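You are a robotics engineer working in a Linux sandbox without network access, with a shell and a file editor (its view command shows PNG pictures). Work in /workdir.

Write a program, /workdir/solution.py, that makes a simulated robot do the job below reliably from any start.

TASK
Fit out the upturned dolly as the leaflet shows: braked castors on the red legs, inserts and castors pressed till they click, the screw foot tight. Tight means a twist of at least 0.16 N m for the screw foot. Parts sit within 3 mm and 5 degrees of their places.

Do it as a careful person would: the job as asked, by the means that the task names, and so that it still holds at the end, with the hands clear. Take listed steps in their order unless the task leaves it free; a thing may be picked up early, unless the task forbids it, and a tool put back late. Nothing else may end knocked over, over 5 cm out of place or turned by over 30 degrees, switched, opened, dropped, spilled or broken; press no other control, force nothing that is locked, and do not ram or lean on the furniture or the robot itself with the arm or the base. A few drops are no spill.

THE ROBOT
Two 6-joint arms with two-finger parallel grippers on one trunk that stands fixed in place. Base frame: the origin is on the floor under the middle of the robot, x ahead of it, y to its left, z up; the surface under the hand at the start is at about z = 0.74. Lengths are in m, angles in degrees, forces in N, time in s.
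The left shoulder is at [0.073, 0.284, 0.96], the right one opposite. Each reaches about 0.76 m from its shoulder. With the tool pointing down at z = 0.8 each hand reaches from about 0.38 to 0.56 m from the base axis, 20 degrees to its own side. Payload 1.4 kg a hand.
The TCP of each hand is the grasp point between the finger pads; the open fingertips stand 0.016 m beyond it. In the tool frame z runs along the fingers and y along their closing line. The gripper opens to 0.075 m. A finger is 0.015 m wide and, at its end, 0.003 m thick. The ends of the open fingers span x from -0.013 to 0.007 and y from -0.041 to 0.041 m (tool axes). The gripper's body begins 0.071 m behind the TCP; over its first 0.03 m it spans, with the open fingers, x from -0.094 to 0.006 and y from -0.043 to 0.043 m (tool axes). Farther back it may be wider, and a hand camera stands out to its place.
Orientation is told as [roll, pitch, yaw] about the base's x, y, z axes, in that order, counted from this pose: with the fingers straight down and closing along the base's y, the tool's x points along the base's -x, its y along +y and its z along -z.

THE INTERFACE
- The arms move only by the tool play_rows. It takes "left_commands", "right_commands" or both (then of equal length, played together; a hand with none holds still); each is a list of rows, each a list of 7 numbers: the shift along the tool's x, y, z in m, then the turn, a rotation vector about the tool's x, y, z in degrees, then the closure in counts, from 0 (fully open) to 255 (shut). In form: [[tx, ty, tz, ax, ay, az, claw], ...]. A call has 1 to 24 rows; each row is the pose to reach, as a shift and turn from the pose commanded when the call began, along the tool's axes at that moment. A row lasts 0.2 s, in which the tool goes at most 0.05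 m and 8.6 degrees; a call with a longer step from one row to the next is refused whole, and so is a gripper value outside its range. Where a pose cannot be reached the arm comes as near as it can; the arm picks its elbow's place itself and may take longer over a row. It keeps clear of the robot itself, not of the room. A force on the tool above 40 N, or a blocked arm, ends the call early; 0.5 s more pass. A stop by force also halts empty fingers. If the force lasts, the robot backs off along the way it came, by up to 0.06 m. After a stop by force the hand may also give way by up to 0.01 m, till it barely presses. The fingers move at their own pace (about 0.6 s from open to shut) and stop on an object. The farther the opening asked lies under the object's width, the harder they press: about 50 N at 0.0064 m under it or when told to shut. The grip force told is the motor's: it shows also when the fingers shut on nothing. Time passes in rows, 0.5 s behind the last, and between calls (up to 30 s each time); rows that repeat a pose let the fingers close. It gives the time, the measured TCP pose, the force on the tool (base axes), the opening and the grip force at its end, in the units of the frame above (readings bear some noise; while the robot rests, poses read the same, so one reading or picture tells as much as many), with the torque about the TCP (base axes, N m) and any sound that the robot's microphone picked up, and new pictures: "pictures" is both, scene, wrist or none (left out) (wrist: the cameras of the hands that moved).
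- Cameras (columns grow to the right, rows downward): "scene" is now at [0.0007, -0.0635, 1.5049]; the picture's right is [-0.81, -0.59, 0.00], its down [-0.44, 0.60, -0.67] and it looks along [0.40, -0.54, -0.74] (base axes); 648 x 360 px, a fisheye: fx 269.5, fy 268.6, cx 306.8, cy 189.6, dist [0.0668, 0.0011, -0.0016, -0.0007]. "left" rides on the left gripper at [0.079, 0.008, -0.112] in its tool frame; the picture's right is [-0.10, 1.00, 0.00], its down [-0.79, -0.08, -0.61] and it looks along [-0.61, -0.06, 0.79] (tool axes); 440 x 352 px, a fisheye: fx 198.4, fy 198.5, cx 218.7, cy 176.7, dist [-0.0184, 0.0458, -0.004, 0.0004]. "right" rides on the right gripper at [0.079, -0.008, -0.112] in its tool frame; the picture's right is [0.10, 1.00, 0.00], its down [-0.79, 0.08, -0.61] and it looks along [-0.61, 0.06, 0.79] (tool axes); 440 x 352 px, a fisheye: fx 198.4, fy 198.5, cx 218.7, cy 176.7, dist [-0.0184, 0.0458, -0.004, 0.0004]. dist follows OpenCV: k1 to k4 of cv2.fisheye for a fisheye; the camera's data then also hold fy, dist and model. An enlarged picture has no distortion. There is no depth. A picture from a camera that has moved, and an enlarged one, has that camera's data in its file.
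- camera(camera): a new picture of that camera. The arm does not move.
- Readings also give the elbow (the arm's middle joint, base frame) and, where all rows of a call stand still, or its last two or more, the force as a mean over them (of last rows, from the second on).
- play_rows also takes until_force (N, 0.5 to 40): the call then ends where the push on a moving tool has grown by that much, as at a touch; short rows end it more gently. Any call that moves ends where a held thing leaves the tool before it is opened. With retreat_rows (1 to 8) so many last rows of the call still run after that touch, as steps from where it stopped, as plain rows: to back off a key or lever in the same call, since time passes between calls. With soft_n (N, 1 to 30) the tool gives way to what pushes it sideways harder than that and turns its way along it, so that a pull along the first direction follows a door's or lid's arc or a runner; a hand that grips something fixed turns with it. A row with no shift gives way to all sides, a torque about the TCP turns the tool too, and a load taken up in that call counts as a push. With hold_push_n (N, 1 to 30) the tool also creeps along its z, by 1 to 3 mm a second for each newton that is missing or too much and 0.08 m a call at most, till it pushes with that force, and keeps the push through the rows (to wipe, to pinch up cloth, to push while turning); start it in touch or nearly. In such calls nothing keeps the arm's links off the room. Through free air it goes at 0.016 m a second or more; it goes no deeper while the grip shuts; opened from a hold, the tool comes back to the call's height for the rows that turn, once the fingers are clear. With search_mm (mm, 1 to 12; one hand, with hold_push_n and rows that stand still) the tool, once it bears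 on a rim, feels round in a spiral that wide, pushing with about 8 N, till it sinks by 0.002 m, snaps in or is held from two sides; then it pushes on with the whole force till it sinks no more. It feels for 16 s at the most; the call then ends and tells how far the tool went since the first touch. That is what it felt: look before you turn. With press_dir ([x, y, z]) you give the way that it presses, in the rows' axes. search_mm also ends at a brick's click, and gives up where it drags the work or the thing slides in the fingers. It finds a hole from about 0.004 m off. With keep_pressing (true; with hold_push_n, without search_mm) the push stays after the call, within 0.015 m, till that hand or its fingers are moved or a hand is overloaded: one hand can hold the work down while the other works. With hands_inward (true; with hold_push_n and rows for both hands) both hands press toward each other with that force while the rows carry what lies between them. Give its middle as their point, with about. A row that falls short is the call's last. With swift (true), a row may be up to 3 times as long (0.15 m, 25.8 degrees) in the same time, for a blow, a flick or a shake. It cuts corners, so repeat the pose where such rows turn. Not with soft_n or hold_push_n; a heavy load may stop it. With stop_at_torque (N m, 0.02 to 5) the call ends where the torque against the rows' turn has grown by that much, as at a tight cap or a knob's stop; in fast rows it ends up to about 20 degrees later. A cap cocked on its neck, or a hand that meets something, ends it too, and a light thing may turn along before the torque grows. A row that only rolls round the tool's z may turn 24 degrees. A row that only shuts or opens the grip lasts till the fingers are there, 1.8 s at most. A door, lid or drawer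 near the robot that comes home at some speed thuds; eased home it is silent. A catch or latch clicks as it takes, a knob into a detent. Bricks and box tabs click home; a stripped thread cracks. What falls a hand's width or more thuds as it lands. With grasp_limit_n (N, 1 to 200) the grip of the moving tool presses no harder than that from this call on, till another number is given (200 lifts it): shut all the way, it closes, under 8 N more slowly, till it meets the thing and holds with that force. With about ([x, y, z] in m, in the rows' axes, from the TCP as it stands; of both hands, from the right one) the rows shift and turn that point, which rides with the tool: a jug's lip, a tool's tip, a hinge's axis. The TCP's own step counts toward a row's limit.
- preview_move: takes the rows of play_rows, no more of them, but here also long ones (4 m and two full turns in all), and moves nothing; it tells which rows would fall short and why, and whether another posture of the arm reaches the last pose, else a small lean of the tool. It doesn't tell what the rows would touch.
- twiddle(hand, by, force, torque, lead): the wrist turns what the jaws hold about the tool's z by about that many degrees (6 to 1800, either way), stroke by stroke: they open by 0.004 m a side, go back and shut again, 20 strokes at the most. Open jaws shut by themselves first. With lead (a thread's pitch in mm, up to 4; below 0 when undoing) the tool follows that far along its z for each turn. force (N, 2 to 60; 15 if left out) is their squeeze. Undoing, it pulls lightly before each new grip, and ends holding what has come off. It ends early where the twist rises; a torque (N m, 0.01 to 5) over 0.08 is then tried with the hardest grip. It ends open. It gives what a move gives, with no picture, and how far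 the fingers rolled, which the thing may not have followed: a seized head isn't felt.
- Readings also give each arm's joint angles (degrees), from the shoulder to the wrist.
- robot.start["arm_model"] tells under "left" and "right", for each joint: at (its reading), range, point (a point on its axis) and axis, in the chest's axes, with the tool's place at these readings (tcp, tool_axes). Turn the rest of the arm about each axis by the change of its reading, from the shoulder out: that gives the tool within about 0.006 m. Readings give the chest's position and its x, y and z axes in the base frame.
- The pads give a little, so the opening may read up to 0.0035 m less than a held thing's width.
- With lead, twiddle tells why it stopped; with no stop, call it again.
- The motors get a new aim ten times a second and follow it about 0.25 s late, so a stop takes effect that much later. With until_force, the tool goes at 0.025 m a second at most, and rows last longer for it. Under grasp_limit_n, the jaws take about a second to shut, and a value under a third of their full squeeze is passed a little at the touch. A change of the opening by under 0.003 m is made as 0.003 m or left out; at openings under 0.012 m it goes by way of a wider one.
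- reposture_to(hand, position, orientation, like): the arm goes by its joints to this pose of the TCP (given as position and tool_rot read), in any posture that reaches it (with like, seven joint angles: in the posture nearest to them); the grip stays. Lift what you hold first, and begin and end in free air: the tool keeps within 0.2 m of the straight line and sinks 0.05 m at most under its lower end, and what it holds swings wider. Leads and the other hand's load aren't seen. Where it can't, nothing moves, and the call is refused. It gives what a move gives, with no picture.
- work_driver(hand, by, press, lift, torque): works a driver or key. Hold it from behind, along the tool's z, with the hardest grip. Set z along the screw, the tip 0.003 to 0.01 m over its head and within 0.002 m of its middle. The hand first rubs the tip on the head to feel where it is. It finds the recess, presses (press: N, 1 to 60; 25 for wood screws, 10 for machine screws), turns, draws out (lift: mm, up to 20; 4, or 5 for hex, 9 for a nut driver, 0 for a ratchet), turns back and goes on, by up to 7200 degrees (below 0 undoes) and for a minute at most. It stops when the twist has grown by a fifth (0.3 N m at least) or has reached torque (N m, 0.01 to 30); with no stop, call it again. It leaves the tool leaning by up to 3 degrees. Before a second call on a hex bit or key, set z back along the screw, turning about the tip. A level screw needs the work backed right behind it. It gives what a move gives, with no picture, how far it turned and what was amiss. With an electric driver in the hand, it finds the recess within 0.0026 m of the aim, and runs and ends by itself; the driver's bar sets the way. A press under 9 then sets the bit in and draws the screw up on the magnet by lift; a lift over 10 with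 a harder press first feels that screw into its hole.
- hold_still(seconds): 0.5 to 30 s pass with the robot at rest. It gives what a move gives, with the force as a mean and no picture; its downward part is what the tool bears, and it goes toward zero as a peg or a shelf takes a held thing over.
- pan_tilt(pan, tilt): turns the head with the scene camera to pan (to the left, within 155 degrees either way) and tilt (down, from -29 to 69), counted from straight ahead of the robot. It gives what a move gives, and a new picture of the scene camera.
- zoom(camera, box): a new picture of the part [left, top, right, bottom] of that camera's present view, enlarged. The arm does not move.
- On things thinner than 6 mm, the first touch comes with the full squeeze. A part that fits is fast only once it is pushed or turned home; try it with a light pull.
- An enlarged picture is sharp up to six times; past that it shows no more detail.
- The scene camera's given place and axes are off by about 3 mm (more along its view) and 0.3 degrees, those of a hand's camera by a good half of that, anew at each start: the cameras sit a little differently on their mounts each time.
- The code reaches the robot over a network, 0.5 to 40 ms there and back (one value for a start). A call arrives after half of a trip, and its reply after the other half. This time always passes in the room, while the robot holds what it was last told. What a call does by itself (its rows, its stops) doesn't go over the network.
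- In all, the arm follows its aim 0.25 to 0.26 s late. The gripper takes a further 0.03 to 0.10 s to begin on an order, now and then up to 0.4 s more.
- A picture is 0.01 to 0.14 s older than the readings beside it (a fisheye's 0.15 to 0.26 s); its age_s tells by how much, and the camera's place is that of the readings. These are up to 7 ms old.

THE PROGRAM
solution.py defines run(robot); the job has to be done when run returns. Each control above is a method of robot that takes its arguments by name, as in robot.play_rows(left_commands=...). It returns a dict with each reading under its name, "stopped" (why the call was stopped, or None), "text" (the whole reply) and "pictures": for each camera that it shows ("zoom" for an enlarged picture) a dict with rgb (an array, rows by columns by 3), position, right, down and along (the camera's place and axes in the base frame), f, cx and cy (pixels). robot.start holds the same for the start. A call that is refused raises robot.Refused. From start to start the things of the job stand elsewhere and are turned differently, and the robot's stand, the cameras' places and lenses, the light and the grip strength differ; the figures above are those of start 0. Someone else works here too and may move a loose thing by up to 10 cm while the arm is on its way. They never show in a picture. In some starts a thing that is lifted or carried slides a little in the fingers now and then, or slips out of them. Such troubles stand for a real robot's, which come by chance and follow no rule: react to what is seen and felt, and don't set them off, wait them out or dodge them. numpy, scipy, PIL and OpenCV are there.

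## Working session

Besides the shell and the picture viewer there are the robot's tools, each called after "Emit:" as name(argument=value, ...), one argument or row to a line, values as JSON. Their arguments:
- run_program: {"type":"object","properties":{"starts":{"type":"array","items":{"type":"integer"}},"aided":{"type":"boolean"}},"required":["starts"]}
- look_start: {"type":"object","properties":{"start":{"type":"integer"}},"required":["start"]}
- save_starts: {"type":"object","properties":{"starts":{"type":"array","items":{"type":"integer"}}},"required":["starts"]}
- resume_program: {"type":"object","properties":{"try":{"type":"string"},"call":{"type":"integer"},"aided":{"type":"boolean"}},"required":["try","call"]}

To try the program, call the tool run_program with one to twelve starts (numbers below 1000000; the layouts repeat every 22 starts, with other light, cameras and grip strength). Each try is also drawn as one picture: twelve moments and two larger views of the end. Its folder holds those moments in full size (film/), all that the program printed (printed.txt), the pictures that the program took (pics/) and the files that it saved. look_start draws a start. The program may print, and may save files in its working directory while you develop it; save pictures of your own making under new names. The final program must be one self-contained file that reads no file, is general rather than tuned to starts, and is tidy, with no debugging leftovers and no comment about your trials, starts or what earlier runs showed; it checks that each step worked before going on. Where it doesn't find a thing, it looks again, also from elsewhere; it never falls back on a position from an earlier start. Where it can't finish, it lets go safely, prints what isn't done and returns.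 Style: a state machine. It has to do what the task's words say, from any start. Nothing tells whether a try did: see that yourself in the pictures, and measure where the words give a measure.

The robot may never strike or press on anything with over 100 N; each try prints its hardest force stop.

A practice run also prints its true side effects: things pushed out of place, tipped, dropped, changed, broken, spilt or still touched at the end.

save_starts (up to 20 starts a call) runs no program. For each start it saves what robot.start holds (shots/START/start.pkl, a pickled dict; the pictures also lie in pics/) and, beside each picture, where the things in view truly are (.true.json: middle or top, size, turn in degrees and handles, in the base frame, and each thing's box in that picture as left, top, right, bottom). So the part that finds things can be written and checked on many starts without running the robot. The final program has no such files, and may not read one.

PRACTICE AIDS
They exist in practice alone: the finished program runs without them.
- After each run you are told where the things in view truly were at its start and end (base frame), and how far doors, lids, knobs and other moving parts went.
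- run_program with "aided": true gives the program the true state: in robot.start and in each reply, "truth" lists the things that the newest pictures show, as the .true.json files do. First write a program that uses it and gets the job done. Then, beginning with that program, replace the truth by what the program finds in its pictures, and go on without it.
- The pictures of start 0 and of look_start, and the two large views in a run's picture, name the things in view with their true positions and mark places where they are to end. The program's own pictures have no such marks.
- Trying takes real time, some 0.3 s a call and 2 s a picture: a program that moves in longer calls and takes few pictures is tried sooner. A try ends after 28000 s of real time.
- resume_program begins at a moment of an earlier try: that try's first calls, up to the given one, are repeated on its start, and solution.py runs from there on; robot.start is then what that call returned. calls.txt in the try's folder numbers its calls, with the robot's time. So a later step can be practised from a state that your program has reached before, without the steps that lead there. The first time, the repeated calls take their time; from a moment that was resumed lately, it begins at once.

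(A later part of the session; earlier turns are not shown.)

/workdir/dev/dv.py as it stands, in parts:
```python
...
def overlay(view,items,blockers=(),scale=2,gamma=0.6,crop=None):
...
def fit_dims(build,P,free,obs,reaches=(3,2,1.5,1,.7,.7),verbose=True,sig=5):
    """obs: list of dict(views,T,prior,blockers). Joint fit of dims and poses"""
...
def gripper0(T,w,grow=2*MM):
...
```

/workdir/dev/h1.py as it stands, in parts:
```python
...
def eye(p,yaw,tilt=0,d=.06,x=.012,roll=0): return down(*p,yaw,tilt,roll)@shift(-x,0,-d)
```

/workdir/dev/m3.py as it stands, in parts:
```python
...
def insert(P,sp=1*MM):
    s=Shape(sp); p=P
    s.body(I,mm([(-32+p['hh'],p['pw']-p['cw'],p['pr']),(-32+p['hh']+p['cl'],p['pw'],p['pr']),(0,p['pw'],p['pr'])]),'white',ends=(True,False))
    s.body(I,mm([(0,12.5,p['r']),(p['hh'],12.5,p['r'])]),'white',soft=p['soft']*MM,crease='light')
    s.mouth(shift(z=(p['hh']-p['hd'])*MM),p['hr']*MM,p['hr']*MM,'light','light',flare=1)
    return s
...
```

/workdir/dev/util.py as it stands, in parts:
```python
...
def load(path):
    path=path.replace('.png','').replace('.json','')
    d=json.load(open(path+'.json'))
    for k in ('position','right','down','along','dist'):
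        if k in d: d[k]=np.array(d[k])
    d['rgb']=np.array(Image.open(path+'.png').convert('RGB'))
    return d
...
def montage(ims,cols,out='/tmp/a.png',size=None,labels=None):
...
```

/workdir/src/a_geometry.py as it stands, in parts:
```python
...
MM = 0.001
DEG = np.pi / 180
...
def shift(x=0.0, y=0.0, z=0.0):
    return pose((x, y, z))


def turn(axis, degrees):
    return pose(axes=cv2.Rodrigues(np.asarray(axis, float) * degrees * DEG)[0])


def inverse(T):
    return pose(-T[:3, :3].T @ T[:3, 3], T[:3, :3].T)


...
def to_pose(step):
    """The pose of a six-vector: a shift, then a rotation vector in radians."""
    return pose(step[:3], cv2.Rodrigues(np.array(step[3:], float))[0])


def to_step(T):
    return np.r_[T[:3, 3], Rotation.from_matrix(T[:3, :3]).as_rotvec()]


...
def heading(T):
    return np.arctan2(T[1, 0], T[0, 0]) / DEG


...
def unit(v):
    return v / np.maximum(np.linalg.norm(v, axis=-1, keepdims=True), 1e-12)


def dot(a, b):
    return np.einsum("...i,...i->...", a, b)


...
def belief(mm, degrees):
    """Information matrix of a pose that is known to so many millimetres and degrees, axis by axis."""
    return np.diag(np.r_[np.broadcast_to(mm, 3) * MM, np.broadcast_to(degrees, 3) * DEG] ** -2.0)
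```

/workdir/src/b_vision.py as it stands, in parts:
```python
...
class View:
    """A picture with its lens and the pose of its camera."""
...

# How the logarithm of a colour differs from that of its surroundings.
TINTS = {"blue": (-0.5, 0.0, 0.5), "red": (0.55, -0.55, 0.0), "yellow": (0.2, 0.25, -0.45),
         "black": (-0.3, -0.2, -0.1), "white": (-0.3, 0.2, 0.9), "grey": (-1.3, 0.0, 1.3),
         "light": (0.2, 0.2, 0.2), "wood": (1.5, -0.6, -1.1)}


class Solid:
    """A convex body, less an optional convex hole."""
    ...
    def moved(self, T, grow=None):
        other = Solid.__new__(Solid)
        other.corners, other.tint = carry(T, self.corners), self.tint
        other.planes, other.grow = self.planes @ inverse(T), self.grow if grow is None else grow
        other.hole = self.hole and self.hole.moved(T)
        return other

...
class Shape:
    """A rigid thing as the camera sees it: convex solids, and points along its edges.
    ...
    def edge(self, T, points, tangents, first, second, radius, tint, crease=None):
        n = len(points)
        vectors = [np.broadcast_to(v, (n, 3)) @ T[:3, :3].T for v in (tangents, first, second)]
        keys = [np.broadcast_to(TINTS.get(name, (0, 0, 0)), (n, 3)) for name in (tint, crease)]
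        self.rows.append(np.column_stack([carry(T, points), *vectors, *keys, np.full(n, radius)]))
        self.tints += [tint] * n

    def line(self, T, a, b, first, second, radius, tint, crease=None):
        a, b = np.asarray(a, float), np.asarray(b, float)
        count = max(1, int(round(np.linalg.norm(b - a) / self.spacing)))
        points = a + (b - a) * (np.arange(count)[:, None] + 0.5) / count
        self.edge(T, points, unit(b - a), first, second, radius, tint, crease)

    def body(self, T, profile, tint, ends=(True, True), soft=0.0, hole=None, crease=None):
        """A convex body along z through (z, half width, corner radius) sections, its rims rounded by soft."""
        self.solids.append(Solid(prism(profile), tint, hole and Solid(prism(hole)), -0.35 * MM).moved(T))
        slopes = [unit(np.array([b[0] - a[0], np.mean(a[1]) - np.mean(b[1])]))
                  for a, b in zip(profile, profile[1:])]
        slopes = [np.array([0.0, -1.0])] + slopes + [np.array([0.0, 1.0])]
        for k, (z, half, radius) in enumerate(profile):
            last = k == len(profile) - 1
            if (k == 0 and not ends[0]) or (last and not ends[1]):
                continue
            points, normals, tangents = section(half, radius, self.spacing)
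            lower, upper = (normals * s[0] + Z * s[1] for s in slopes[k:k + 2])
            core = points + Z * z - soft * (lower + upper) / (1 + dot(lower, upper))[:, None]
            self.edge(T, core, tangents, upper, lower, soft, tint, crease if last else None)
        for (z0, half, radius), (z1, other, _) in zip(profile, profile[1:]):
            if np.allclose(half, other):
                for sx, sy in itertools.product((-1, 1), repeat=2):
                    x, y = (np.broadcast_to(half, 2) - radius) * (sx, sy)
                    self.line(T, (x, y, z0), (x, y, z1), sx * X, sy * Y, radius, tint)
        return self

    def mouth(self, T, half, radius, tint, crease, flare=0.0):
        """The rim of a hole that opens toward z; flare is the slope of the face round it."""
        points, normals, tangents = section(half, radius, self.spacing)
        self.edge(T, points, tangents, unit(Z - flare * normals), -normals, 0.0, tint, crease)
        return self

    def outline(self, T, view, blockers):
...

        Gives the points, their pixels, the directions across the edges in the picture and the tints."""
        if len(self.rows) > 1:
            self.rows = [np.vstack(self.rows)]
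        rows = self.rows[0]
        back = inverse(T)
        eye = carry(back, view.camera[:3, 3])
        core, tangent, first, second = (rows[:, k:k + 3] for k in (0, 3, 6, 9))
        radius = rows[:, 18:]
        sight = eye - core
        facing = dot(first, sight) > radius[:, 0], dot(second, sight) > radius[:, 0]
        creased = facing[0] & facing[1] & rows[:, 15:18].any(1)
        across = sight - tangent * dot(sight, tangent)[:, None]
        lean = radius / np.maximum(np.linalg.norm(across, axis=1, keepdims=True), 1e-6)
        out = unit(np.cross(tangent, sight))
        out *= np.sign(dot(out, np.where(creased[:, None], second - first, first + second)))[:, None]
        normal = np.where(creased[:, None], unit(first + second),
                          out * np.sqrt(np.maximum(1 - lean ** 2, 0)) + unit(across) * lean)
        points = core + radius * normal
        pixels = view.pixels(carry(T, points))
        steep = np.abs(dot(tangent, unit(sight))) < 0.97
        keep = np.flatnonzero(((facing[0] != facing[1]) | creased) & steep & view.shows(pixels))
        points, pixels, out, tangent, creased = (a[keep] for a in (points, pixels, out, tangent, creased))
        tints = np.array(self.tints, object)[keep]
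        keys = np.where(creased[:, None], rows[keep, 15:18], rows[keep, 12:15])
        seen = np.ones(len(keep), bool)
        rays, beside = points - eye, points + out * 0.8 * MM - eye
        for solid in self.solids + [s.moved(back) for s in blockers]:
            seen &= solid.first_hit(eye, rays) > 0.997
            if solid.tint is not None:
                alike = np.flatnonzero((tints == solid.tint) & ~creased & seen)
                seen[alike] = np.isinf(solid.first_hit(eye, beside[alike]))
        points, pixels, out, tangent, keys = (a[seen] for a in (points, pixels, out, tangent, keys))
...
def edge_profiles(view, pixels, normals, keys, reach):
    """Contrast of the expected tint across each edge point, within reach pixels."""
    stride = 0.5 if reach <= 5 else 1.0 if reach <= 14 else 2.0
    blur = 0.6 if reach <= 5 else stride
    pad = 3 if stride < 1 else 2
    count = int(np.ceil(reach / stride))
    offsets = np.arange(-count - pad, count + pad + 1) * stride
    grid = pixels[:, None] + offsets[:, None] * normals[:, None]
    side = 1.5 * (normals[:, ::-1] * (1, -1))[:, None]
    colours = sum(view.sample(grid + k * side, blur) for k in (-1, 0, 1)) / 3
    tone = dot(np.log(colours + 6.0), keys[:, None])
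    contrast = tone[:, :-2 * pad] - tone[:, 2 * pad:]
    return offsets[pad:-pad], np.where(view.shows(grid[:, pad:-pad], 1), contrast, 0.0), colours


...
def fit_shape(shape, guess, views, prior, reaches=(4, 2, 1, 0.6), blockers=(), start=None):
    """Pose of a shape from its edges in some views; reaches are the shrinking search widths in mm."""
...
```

View /tmp/a.png

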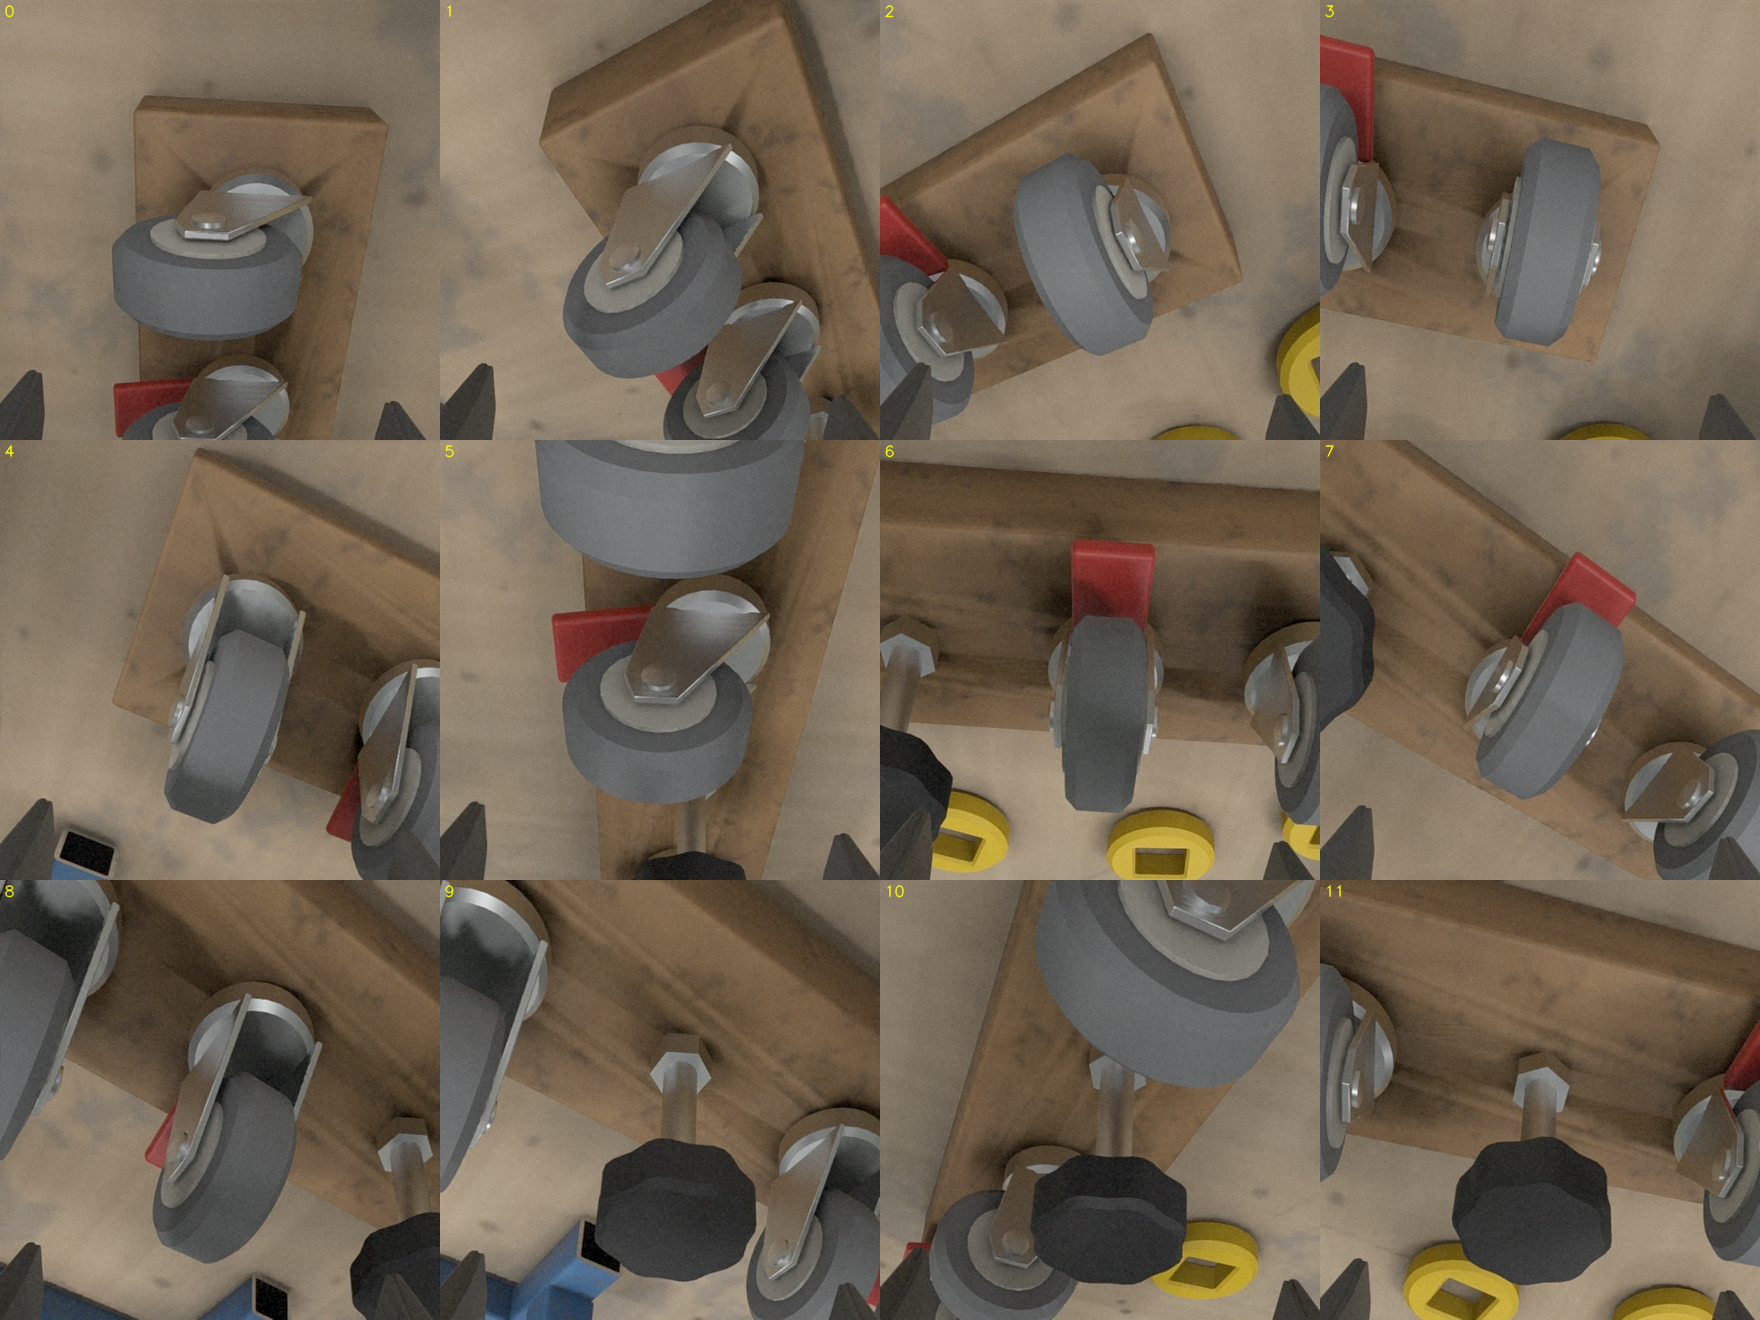

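```bash
cd /workdir; python - <<'E'
p='/workdir/src/b_vision.py'; s=open(p).read()
s=s.replace('''# How the logarithm of a colour differs from that of its surroundings.
TINTS = {"blue": (-0.5, 0.0, 0.5), "red": (0.55, -0.55, 0.0), "yellow": (0.2, 0.25, -0.45),
         "black": (-0.3, -0.2, -0.1), "white": (-0.3, 0.2, 0.9), "grey": (-1.3, 0.0, 1.3),
         "light": (0.2, 0.2, 0.2), "wood": (1.5, -0.6, -1.1)}
''','''# How the logarithms of red, green and blue differ from their surroundings; last, the worth of any difference.
TINTS = {"blue": (-0.5, 0.0, 0.5, 0), "red": (0.55, -0.55, 0.0, 0), "yellow": (0.2, 0.25, -0.45, 0),
         "black": (-0.3, -0.2, -0.1, 0), "white": (-0.3, 0.2, 0.9, 0), "grey": (-0.6, 0.0, 0.6, 0.25),
         "light": (0.2, 0.2, 0.2, 0), "wood": (1.5, -0.6, -1.1, 0), "steel": (0, 0, 0, 0.4), None: (0, 0, 0, 0)}
''')
s=s.replace("np.broadcast_to(TINTS.get(name, (0, 0, 0)), (n, 3))","np.broadcast_to(TINTS[name], (n, 4))")
s=s.replace("radius = rows[:, 18:]","radius = rows[:, 20:]").replace("rows[:, 15:18].any(1)","rows[:, 16:20].any(1)").replace("rows[keep, 15:18], rows[keep, 12:15]","rows[keep, 16:20], rows[keep, 12:16]")
s=s.replace('''    tone = dot(np.log(colours + 6.0), keys[:, None])
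    contrast = tone[:, :-2 * pad] - tone[:, 2 * pad:]
''','''    tone = np.log(colours + 6.0)
    change = tone[:, :-2 * pad] - tone[:, 2 * pad:]
    contrast = dot(change, keys[:, None, :3]) + keys[:, 3:] * np.linalg.norm(change, axis=-1)
''')
s=s.replace('''    def mouth(self, T''','''    def plate(self, T, corners, thickness, tint):
        """A flat convex polygon (corners anticlockwise in x and y) from z = 0 to its thickness."""
        corners = np.pad(np.asarray(corners, float), ((0, 0), (0, 1)))
        self.solids.append(Solid(np.r_[corners, corners + Z * thickness], None, None, -0.2 * MM).moved(T))
        for a, b in zip(corners, np.roll(corners, -1, 0)):
            for z, face in ((0.0, -Z), (thickness, Z)):
                self.line(T, a + Z * z, b + Z * z, face, unit(np.cross(b - a, Z)), 0.0, tint)
        return self

    def mouth(self, T''')
open(p,'w').write(s)
E
cat > dev/m4.py <<'E'
from dv import *
I=np.eye(4)
def mm(rows): return [tuple(np.array(x)*MM for x in r) for r in rows]
def rnd(rows): return [(z*MM,r*MM,r*MM) for z,r in rows]
def castor(P,braked=False,sp=1.5*MM):
    s=Shape(sp); p=P
    s.body(I,rnd([(-22,4),(-20,5),(0,5)]),'steel',ends=(True,False))
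    s.body(I,rnd([(0,p['pr']),(p['ph'],p['pr']),(p['ph']+p['pc'],p['pr']-p['pd'])]),'steel')
    W=shift(p['wx']*MM,0,p['wz']*MM)@turn(X,90)
    s.body(W,rnd([(-p['ww'],p['R']-p['cr']),(-p['tw'],p['R']),(p['tw'],p['R']),(p['ww'],p['R']-p['cr'])]),'grey')
    for k in (0,180):
        s.body(W@turn(X,k),rnd([(p['ww']-1,p['hr']),(p['hw'],p['hr'])]),'light',ends=(False,True))
    poly=np.array([(p['a'],p['az']),(p['b'],p['az']),(p['wx']+p['c'],p['cz']),(p['wx']+p['d'],p['dz']),(p['wx']-p['d'],p['dz']),(p['wx']-p['c'],p['cz'])])*MM
    for y in (p['fo'],-p['fi']):
        s.plate(shift(0,y*MM,0)@turn(X,90),poly,(p['fo']-p['fi'])*MM,'steel')
    if braked:
        s.body(shift(p['bx']*MM,0,p['bz']*MM)@turn(Y,90-p['ba']),mm([(-p['bl'],(p['bt'],p['bw']),1),(0,(p['bt'],p['bw']),1)]),'red',ends=(False,True))
    return s
PC=dict(pr=18,ph=5,pc=2,pd=2.5,wx=14,wz=42,R=25,ww=10,tw=6.5,cr=3,hr=15,hw=10.8,a=-16,b=14,az=7,c=9,cz=42,d=5,dz=49,fo=13.5,fi=11.5,bx=45.5,bz=16,ba=10,bl=28,bt=2,bw=11)
V=pickle.load(open('/workdir/runs/015_start1/v.pkl','rb'))
def obs(name,T,prior):
    return [dict(views=[View(x['zoom'],x['camera'])],T=T,T0=T,prior=prior,blockers=gripper0(x['tool'],.075)) for x in V if x['name']==name]
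if __name__=='__main__':
    T=shift(.296,-.13,.77)@turn(Z,-87)@shift(-.0105); T2=shift(.359,-.131,.77)@turn(Z,-87)@shift(-.014)
    ims=[]
    for o,b in [(o,False) for o in obs('castor',T,belief(1.5,[.3,.3,1]))[:5:1]]+[(o,True) for o in obs('braked',T2,belief(1.5,[.3,.3,1]))[:2]]:
        s=castor(PC,b); f=fit_shape(s,o['T'],o['views'],o['prior'],(3,2,1),o['blockers']); print(to_step(inverse(o['T'])@f.T)*np.r_[[1e3]*3,[1/DEG]*3],f.share)
        ims.append(overlay(o['views'][0],[(s,f.T)],o['blockers'],scale=2,gamma=.7,crop=(80,90,350,390)))
    montage([ims[i] for i in (0,1,2,4,5,6)],3)
E
cd dev; rm -f /tmp/a.png; python m4.py
```

```text
[-0.2132  1.9144 -0.9867  0.2901  0.0593  2.4139] 0.5177664974619289
[ 1.5929  2.6177 -0.4646  0.1256 -0.0085  1.6533] 0.6651982378854625
[-0.5652  3.0411 -3.603   0.5978  0.0423 -1.3097] 0.6190476190476191
[ 1.0303 -0.7787  0.2391 -0.2927  0.0992  0.0774] 0.49044585987261147
[ 3.1812  3.2981 -0.1813  0.2497  0.1175  1.1231] 0.5569620253164557
[ 0.0828  1.7601 -0.0678  0.3293  0.6548 -0.8236] 0.6384615384615384
[-0.9542 -0.5005 -3.9841  0.1029  0.0348 -0.0371] 0.4444444444444444
```

View /tmp/a.png

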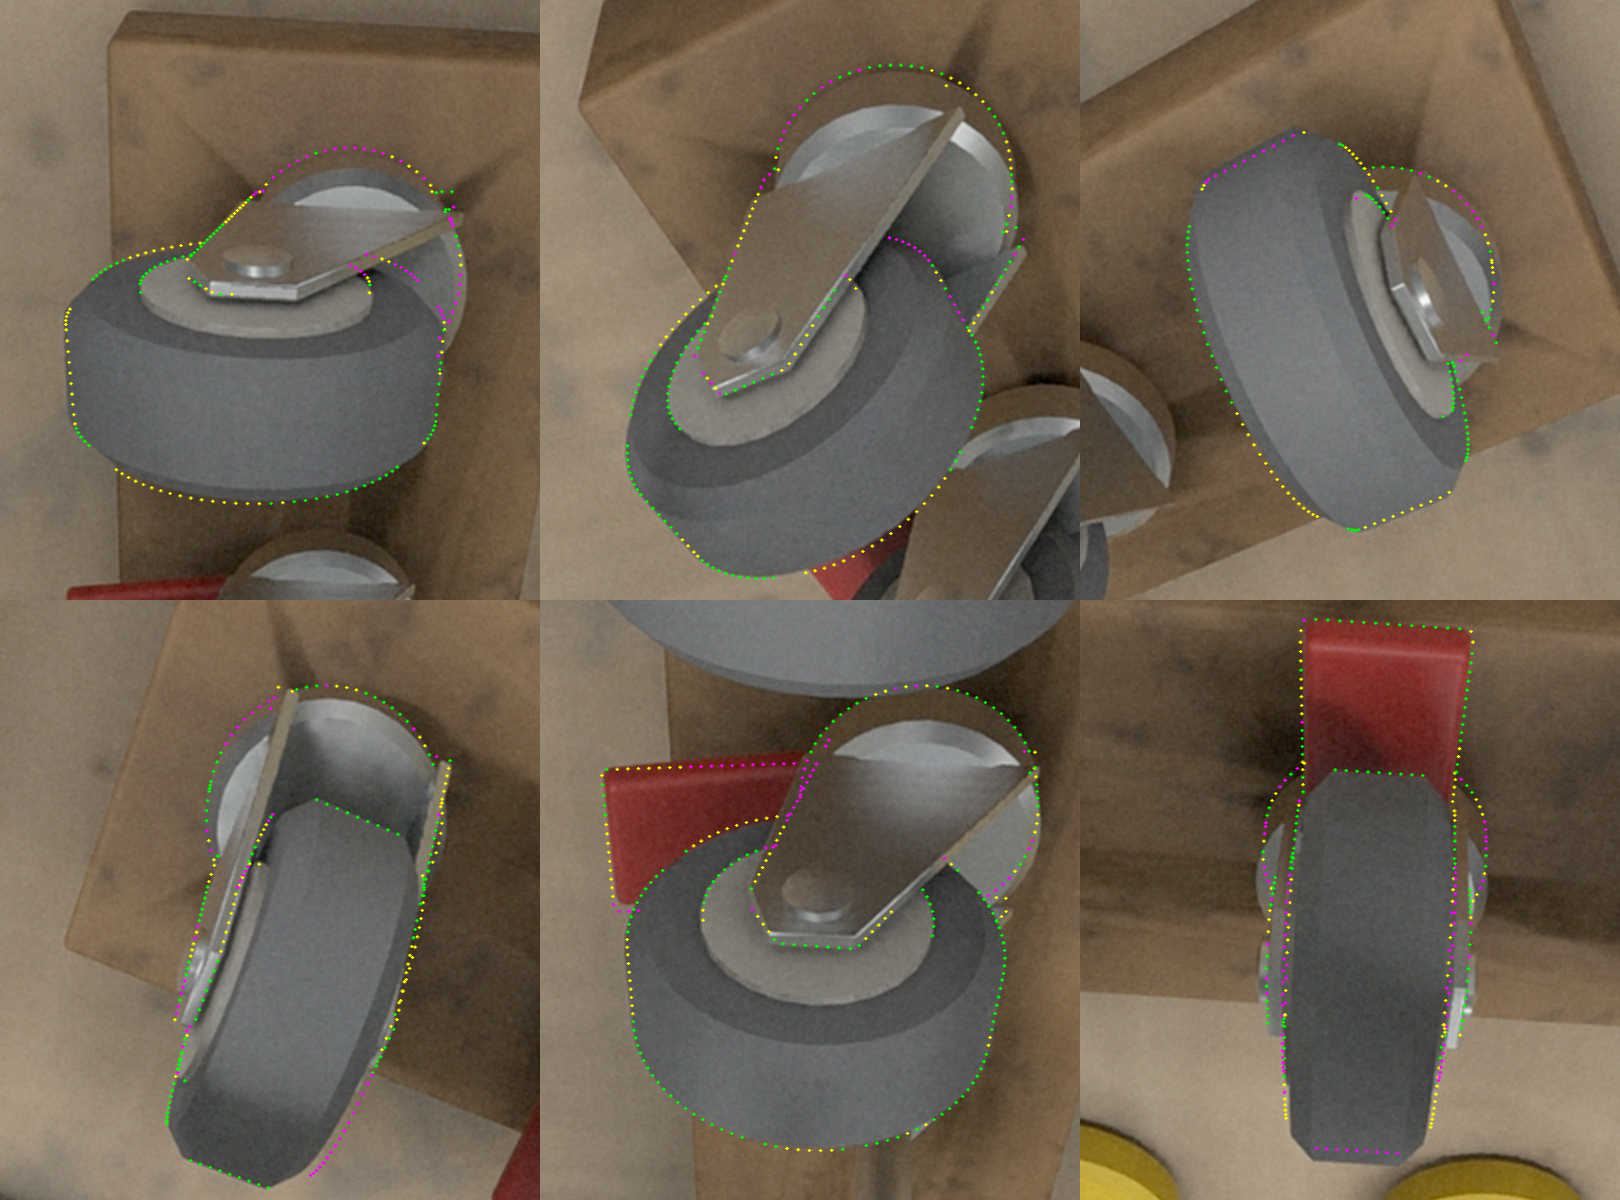

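```bash
cd /workdir; python - <<'E'
p='/workdir/src/b_vision.py'; s=open(p).read()
s=s.replace('''soft=0.0, hole=None, crease=None):
        """A convex body along z through (z, half width, corner radius) sections, its rims rounded by soft."""''','''soft=0.0, hole=None, creases=None):
        """A convex body along z through (z, half width, corner radius) sections, its rims rounded by soft.

        creases gives a tint for the sections whose rim shows against the body itself."""''')
s=s.replace("self.edge(T, core, tangents, upper, lower, soft, tint, crease if last else None)","self.edge(T, core, tangents, upper, lower, soft, tint, (creases or {}).get(k))")
open(p,'w').write(s)
p='/workdir/dev/m4.py'; s=open(p).read()
s=s.replace("p['pr']-p['pd'])]),'steel')","p['pr']-p['pd'])]),'steel',creases={1:'steel',2:'steel'})")
s=s.replace("""        s.body(W@turn(X,k),rnd([(p['ww']-1,p['hr']),(p['hw'],p['hr'])]),'light',ends=(False,True))""","""        s.body(W@turn(X,k),rnd([(p['ww']-1,p['hr']),(p['hw'],p['hr'])]),'light',ends=(False,True),creases={1:'light'})""")
s=s[:s.index("if __name__")]+'''
def joint(build,P,free,groups,rounds=2,reaches=(2,1.5,1,.7),sig=3):
    for r in range(rounds):
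        O=[o for g in groups for o in g]
        P=fit_dims(build,P,free,O,reaches,verbose=False,sig=sig)
        for g in groups:
            d=np.mean([to_step(inverse(o['T0'])@o['T']) for o in g],0); d[2:5]=0
            for o in g: o['T0']=o['T0']@to_pose(d)
    for o in O: print((to_step(inverse(o['T0'])@o['T'])*np.r_[[1e3]*3,[1/DEG]*3]).round(2),round(o['fit'].share,2),o['T0'][:3,3],round(heading(o['T0']),1))
    print({k:round(float(v),2) for k,v in P.items()})
    return P
if __name__=='__main__':
    T=shift(.296,-.13,.77)@turn(Z,-86)@shift(-.0105,.0015); T2=shift(.359,-.131,.77)@turn(Z,-86)@shift(-.014,.0015)
    A,B=obs('castor',T,belief(.6,[.2,.2,.5])),obs('braked',T2,belief(.6,[.2,.2,.5]))
    P=joint(castor,PC,'pr ph pc pd wx wz ww tw cr hr hw a b az c d dz fo fi'.split(),[A,B],rounds=3)
    P=joint(lambda P:castor(P,True),P,'bx bz ba bt bw'.split(),[B])
    ims=[overlay(o['views'][0],[(castor(P,any(o is b for b in B)),o['T'])],o['blockers'],scale=2,gamma=.7,crop=(80,90,350,390)) for o in A+B]
    montage([ims[i] for i in (0,1,4,5,6,7)],3)
'''
open(p,'w').write(s)
p='/workdir/dev/m3.py'; s=open(p).read(); s=s.replace("crease='light')","creases={1:'light'})"); open(p,'w').write(s)
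E
cd dev; rm -f /tmp/a.png; time python m4.py
```

```text
sd pr=0.07 ph=0.25 pc=0.36 pd=0.12 wx=0.09 wz=0.18 ww=0.08 tw=0.09 cr=0.14 hr=0.06 hw=0.07 a=0.46 b=0.26 az=0.52 c=0.19 d=0.35 dz=0.28 fo=0.07 fi=0.11
sd pr=0.06 ph=0.18 pc=0.32 pd=0.11 wx=0.08 wz=0.16 ww=0.06 tw=0.08 cr=0.12 hr=0.06 hw=0.06 a=0.38 b=0.22 az=0.44 c=0.18 d=0.30 dz=0.25 fo=0.06 fi=0.09
sd pr=0.07 ph=0.22 pc=0.31 pd=0.11 wx=0.08 wz=0.17 ww=0.05 tw=0.08 cr=0.11 hr=0.06 hw=0.06 a=0.38 b=0.22 az=0.45 c=0.18 d=0.30 dz=0.25 fo=0.05 fi=0.09
[-1.33  0.14  0.32 -0.09 -0.03  0.12] 0.66 [ 0.2971 -0.1196  0.77  ] -87.2
[-0.31  0.31  0.02 -0.14 -0.05 -0.07] 0.71 [ 0.2971 -0.1196  0.77  ] -87.2
[ 0.37 -0.74 -0.05 -0.05 -0.02  0.09] 0.67 [ 0.2971 -0.1196  0.77  ] -87.2
[-0.18 -1.12 -0.02  0.11  0.03 -0.  ] 0.71 [ 0.2971 -0.1196  0.77  ] -87.2
[ 1.45  1.41  0.13 -0.04  0.03 -0.13] 0.56 [ 0.2971 -0.1196  0.77  ] -87.2
[-0.96 -0.33  0.39 -0.19 -0.18  0.28] 0.75 [ 0.3583 -0.1175  0.77  ] -87.0
[ 0.69 -0.53 -0.03  0.13  0.02 -0.08] 0.47 [ 0.3583 -0.1175  0.77  ] -87.0
[-0.31 -1.04  0.25  0.1   0.03  0.08] 0.71 [ 0.3583 -0.1175  0.77  ] -87.0
[ 0.58  1.9   0.24 -0.15 -0.05 -0.28] 0.76 [ 0.3583 -0.1175  0.77  ] -87.0
{'pr': 17.02, 'ph': 2.54, 'pc': 4.9, 'pd': 1.44, 'wx': 15.23, 'wz': 42.73, 'R': 25.0, 'ww': 9.03, 'tw': 5.95, 'cr': 3.08, 'hr': 15.3, 'hw': 9.4, 'a': -18.35, 'b': 16.59, 'az': 7.17, 'c': 9.53, 'cz': 42.0, 'd': 4.88, 'dz': 49.44, 'fo': 12.94, 'fi': 11.03, 'bx': 45.5, 'bz': 16.0, 'ba': 10.0, 'bl': 28.0, 'bt': 2.0, 'bw': 11.0}
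sd bx=0.13 bz=0.22 ba=0.85 bt=0.24 bw=0.07
sd bx=0.13 bz=0.22 ba=0.84 bt=0.24 bw=0.07
[-0.96 -0.41  0.41 -0.17 -0.2   0.26] 0.78 [ 0.3583 -0.1175  0.77  ] -87.2
[ 0.81 -0.39  0.    0.16 -0.   -0.2 ] 0.58 [ 0.3583 -0.1175  0.77  ] -87.2
[-0.36 -1.1   0.07  0.05  0.02  0.08] 0.76 [ 0.3583 -0.1175  0.77  ] -87.2
[ 0.52  1.89  0.18 -0.15 -0.02 -0.14] 0.77 [ 0.3583 -0.1175  0.77  ] -87.2
{'pr': 17.02, 'ph': 2.54, 'pc': 4.9, 'pd': 1.44, 'wx': 15.23, 'wz': 42.73, 'R': 25.0, 'ww': 9.03, 'tw': 5.95, 'cr': 3.08, 'hr': 15.3, 'hw': 9.4, 'a': -18.35, 'b': 16.59, 'az': 7.17, 'c': 9.53, 'cz': 42.0, 'd': 4.88, 'dz': 49.44, 'fo': 12.94, 'fi': 11.03, 'bx': 45.65, 'bz': 15.6, 'ba': 13.47, 'bl': 28.0, 'bt': 1.96, 'bw': 10.45}
real	0m15.296s
user	0m15.330s
sys	0m0.160s
```

View /tmp/a.png

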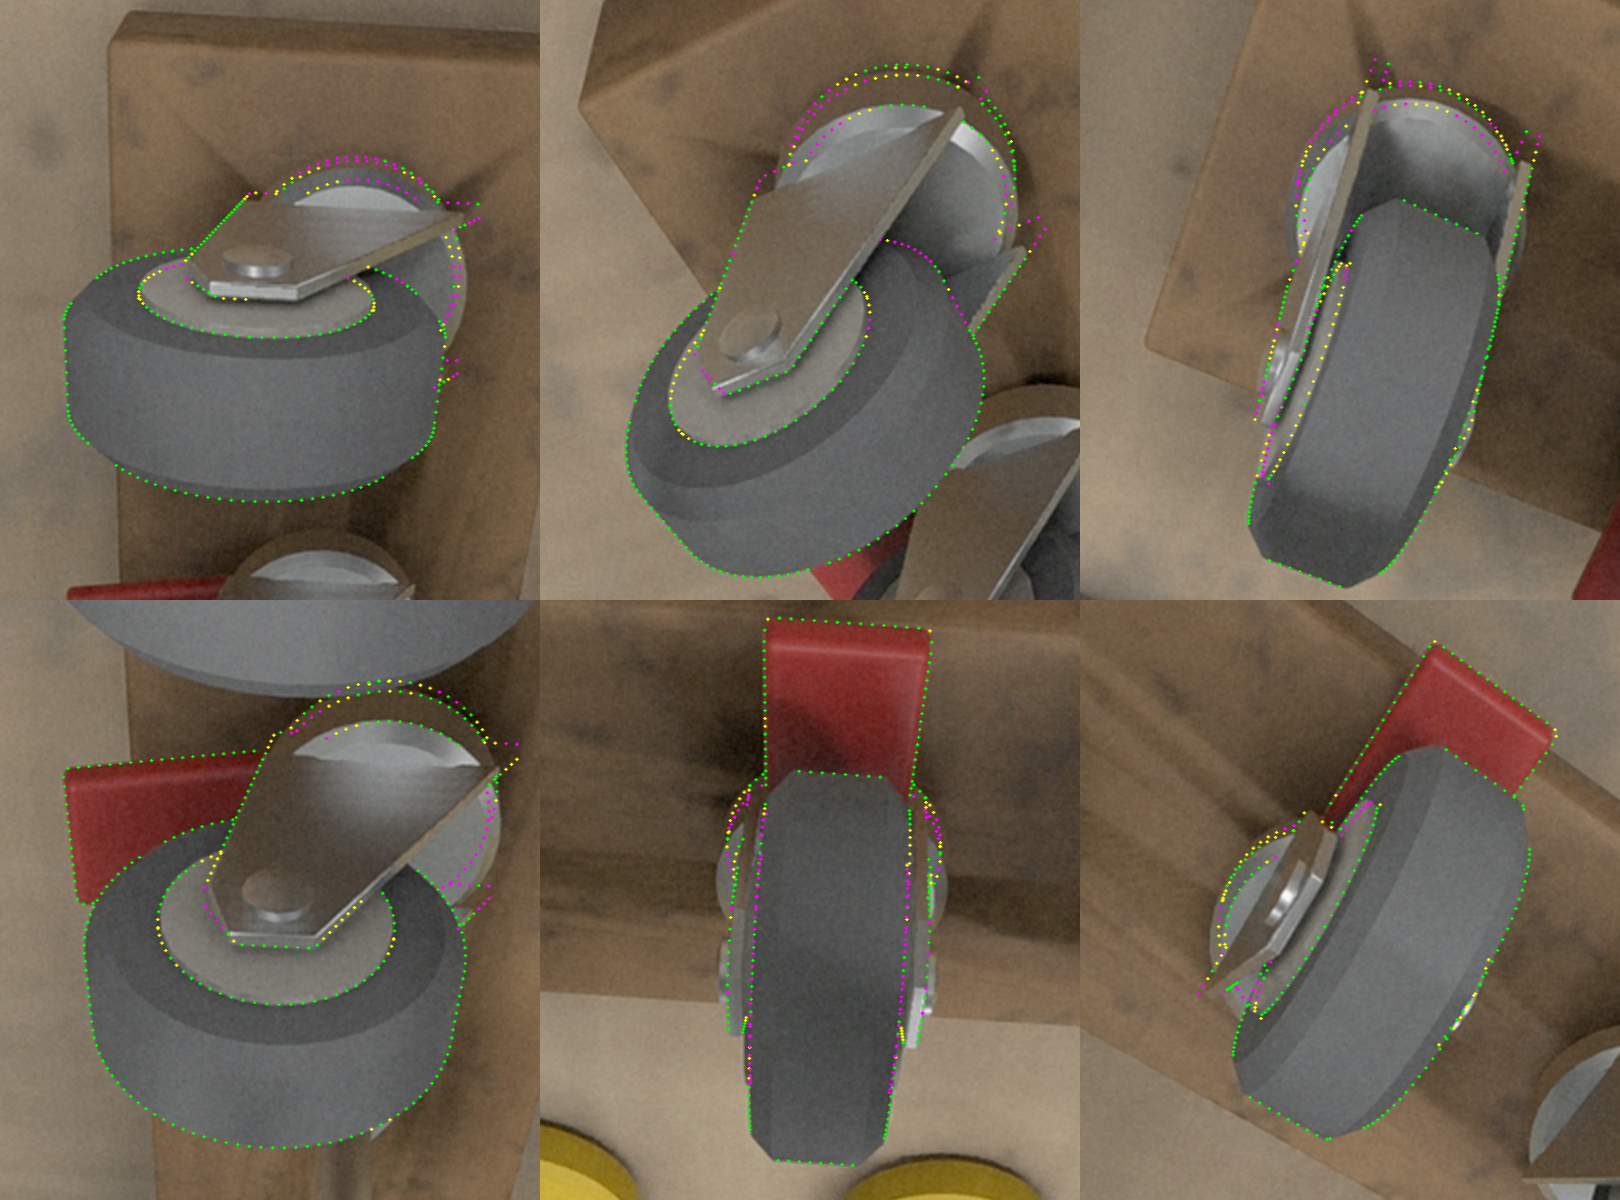

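```bash
cd /workdir/dev; cat > m5.py <<'E'
from m4 import *
import m3
PC.update(dict(pr=18,ph=8,pc=2,pd=2,wx=14,wz=42,ww=9,tw=6,cr=3,hr=15,hw=10,a=-16,b=15,az=10,c=9.5,d=5,dz=49,fo=13,fi=11,bx=45,bz=15.5,ba=13,bw=10.5))
T=shift(.2971,-.1205,.77)@turn(Z,-87.2); T2=shift(.3583,-.1183,.77)@turn(Z,-87.2)
A,B=obs('castor',T,belief(1,[.2,.2,.5])),obs('braked',T2,belief(1,[.2,.2,.5]))
P=joint(castor,PC,'ph pc pd wx wz hr hw a b az c d dz fo fi'.split(),[A,B],rounds=2,sig=1.5)
ims=[overlay(o['views'][0],[(castor(P,any(o is b for b in B)),o['T'])],o['blockers'],scale=2,gamma=.7,crop=(80,90,350,390)) for o in A+B]
montage([ims[i] for i in (0,1,4,5,7,8)],3)
E
rm -f /tmp/a.png; python m5.py; python -c "
from dv import *
V=pickle.load(open('/workdir/runs/015_start1/v.pkl','rb'))
montage([(255*(x['zoom']['rgb']/255.)**.6).astype(np.uint8)[40:400,40:400] for x in V[12:]],4,labels=list(range(12,24)),out='/tmp/b.png')
"
```

```text
sd ph=0.19 pc=0.20 pd=0.05 wx=0.07 wz=0.18 hr=0.06 hw=0.06 a=0.29 b=0.16 az=0.30 c=0.16 d=0.33 dz=0.27 fo=0.06 fi=0.10
sd ph=0.16 pc=0.18 pd=0.05 wx=0.06 wz=0.16 hr=0.06 hw=0.05 a=0.27 b=0.16 az=0.26 c=0.17 d=0.33 dz=0.25 fo=0.05 fi=0.09
[-1.38  0.17  1.99 -0.04  0.05  0.09] 0.83 [ 0.2973 -0.1205  0.77  ] -87.3
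[-0.08  0.52  1.62 -0.01 -0.07 -0.01] 0.85 [ 0.2973 -0.1205  0.77  ] -87.3
[ 0.09 -0.76  1.58 -0.06  0.09  0.13] 0.81 [ 0.2973 -0.1205  0.77  ] -87.3
[-0.53 -1.36  1.16  0.14  0.05  0.05] 0.75 [ 0.2973 -0.1205  0.77  ] -87.3
[ 1.9   1.42  1.1  -0.15 -0.   -0.26] 0.73 [ 0.2973 -0.1205  0.77  ] -87.3
[-1.04  0.08  2.13  0.1  -0.07  0.05] 0.88 [ 0.3586 -0.1184  0.77  ] -87.4
[ 0.45 -0.72  1.84  0.09  0.08 -0.06] 0.52 [ 0.3586 -0.1184  0.77  ] -87.4
[-0.56 -1.35  1.61  0.14  0.04  0.21] 0.8 [ 0.3586 -0.1184  0.77  ] -87.4
[ 1.15  1.99  1.61 -0.2  -0.12 -0.21] 0.91 [ 0.3586 -0.1184  0.77  ] -87.4
{'pr': 18.0, 'ph': 8.52, 'pc': 2.22, 'pd': 1.97, 'wx': 14.34, 'wz': 40.71, 'R': 25.0, 'ww': 9.0, 'tw': 6.0, 'cr': 3.0, 'hr': 15.23, 'hw': 9.27, 'a': -16.07, 'b': 17.19, 'az': 9.45, 'c': 9.44, 'cz': 42.0, 'd': 4.86, 'dz': 47.91, 'fo': 12.9, 'fi': 11.39, 'bx': 45.0, 'bz': 15.5, 'ba': 13.0, 'bl': 28.0, 'bt': 2.0, 'bw': 10.5}
```

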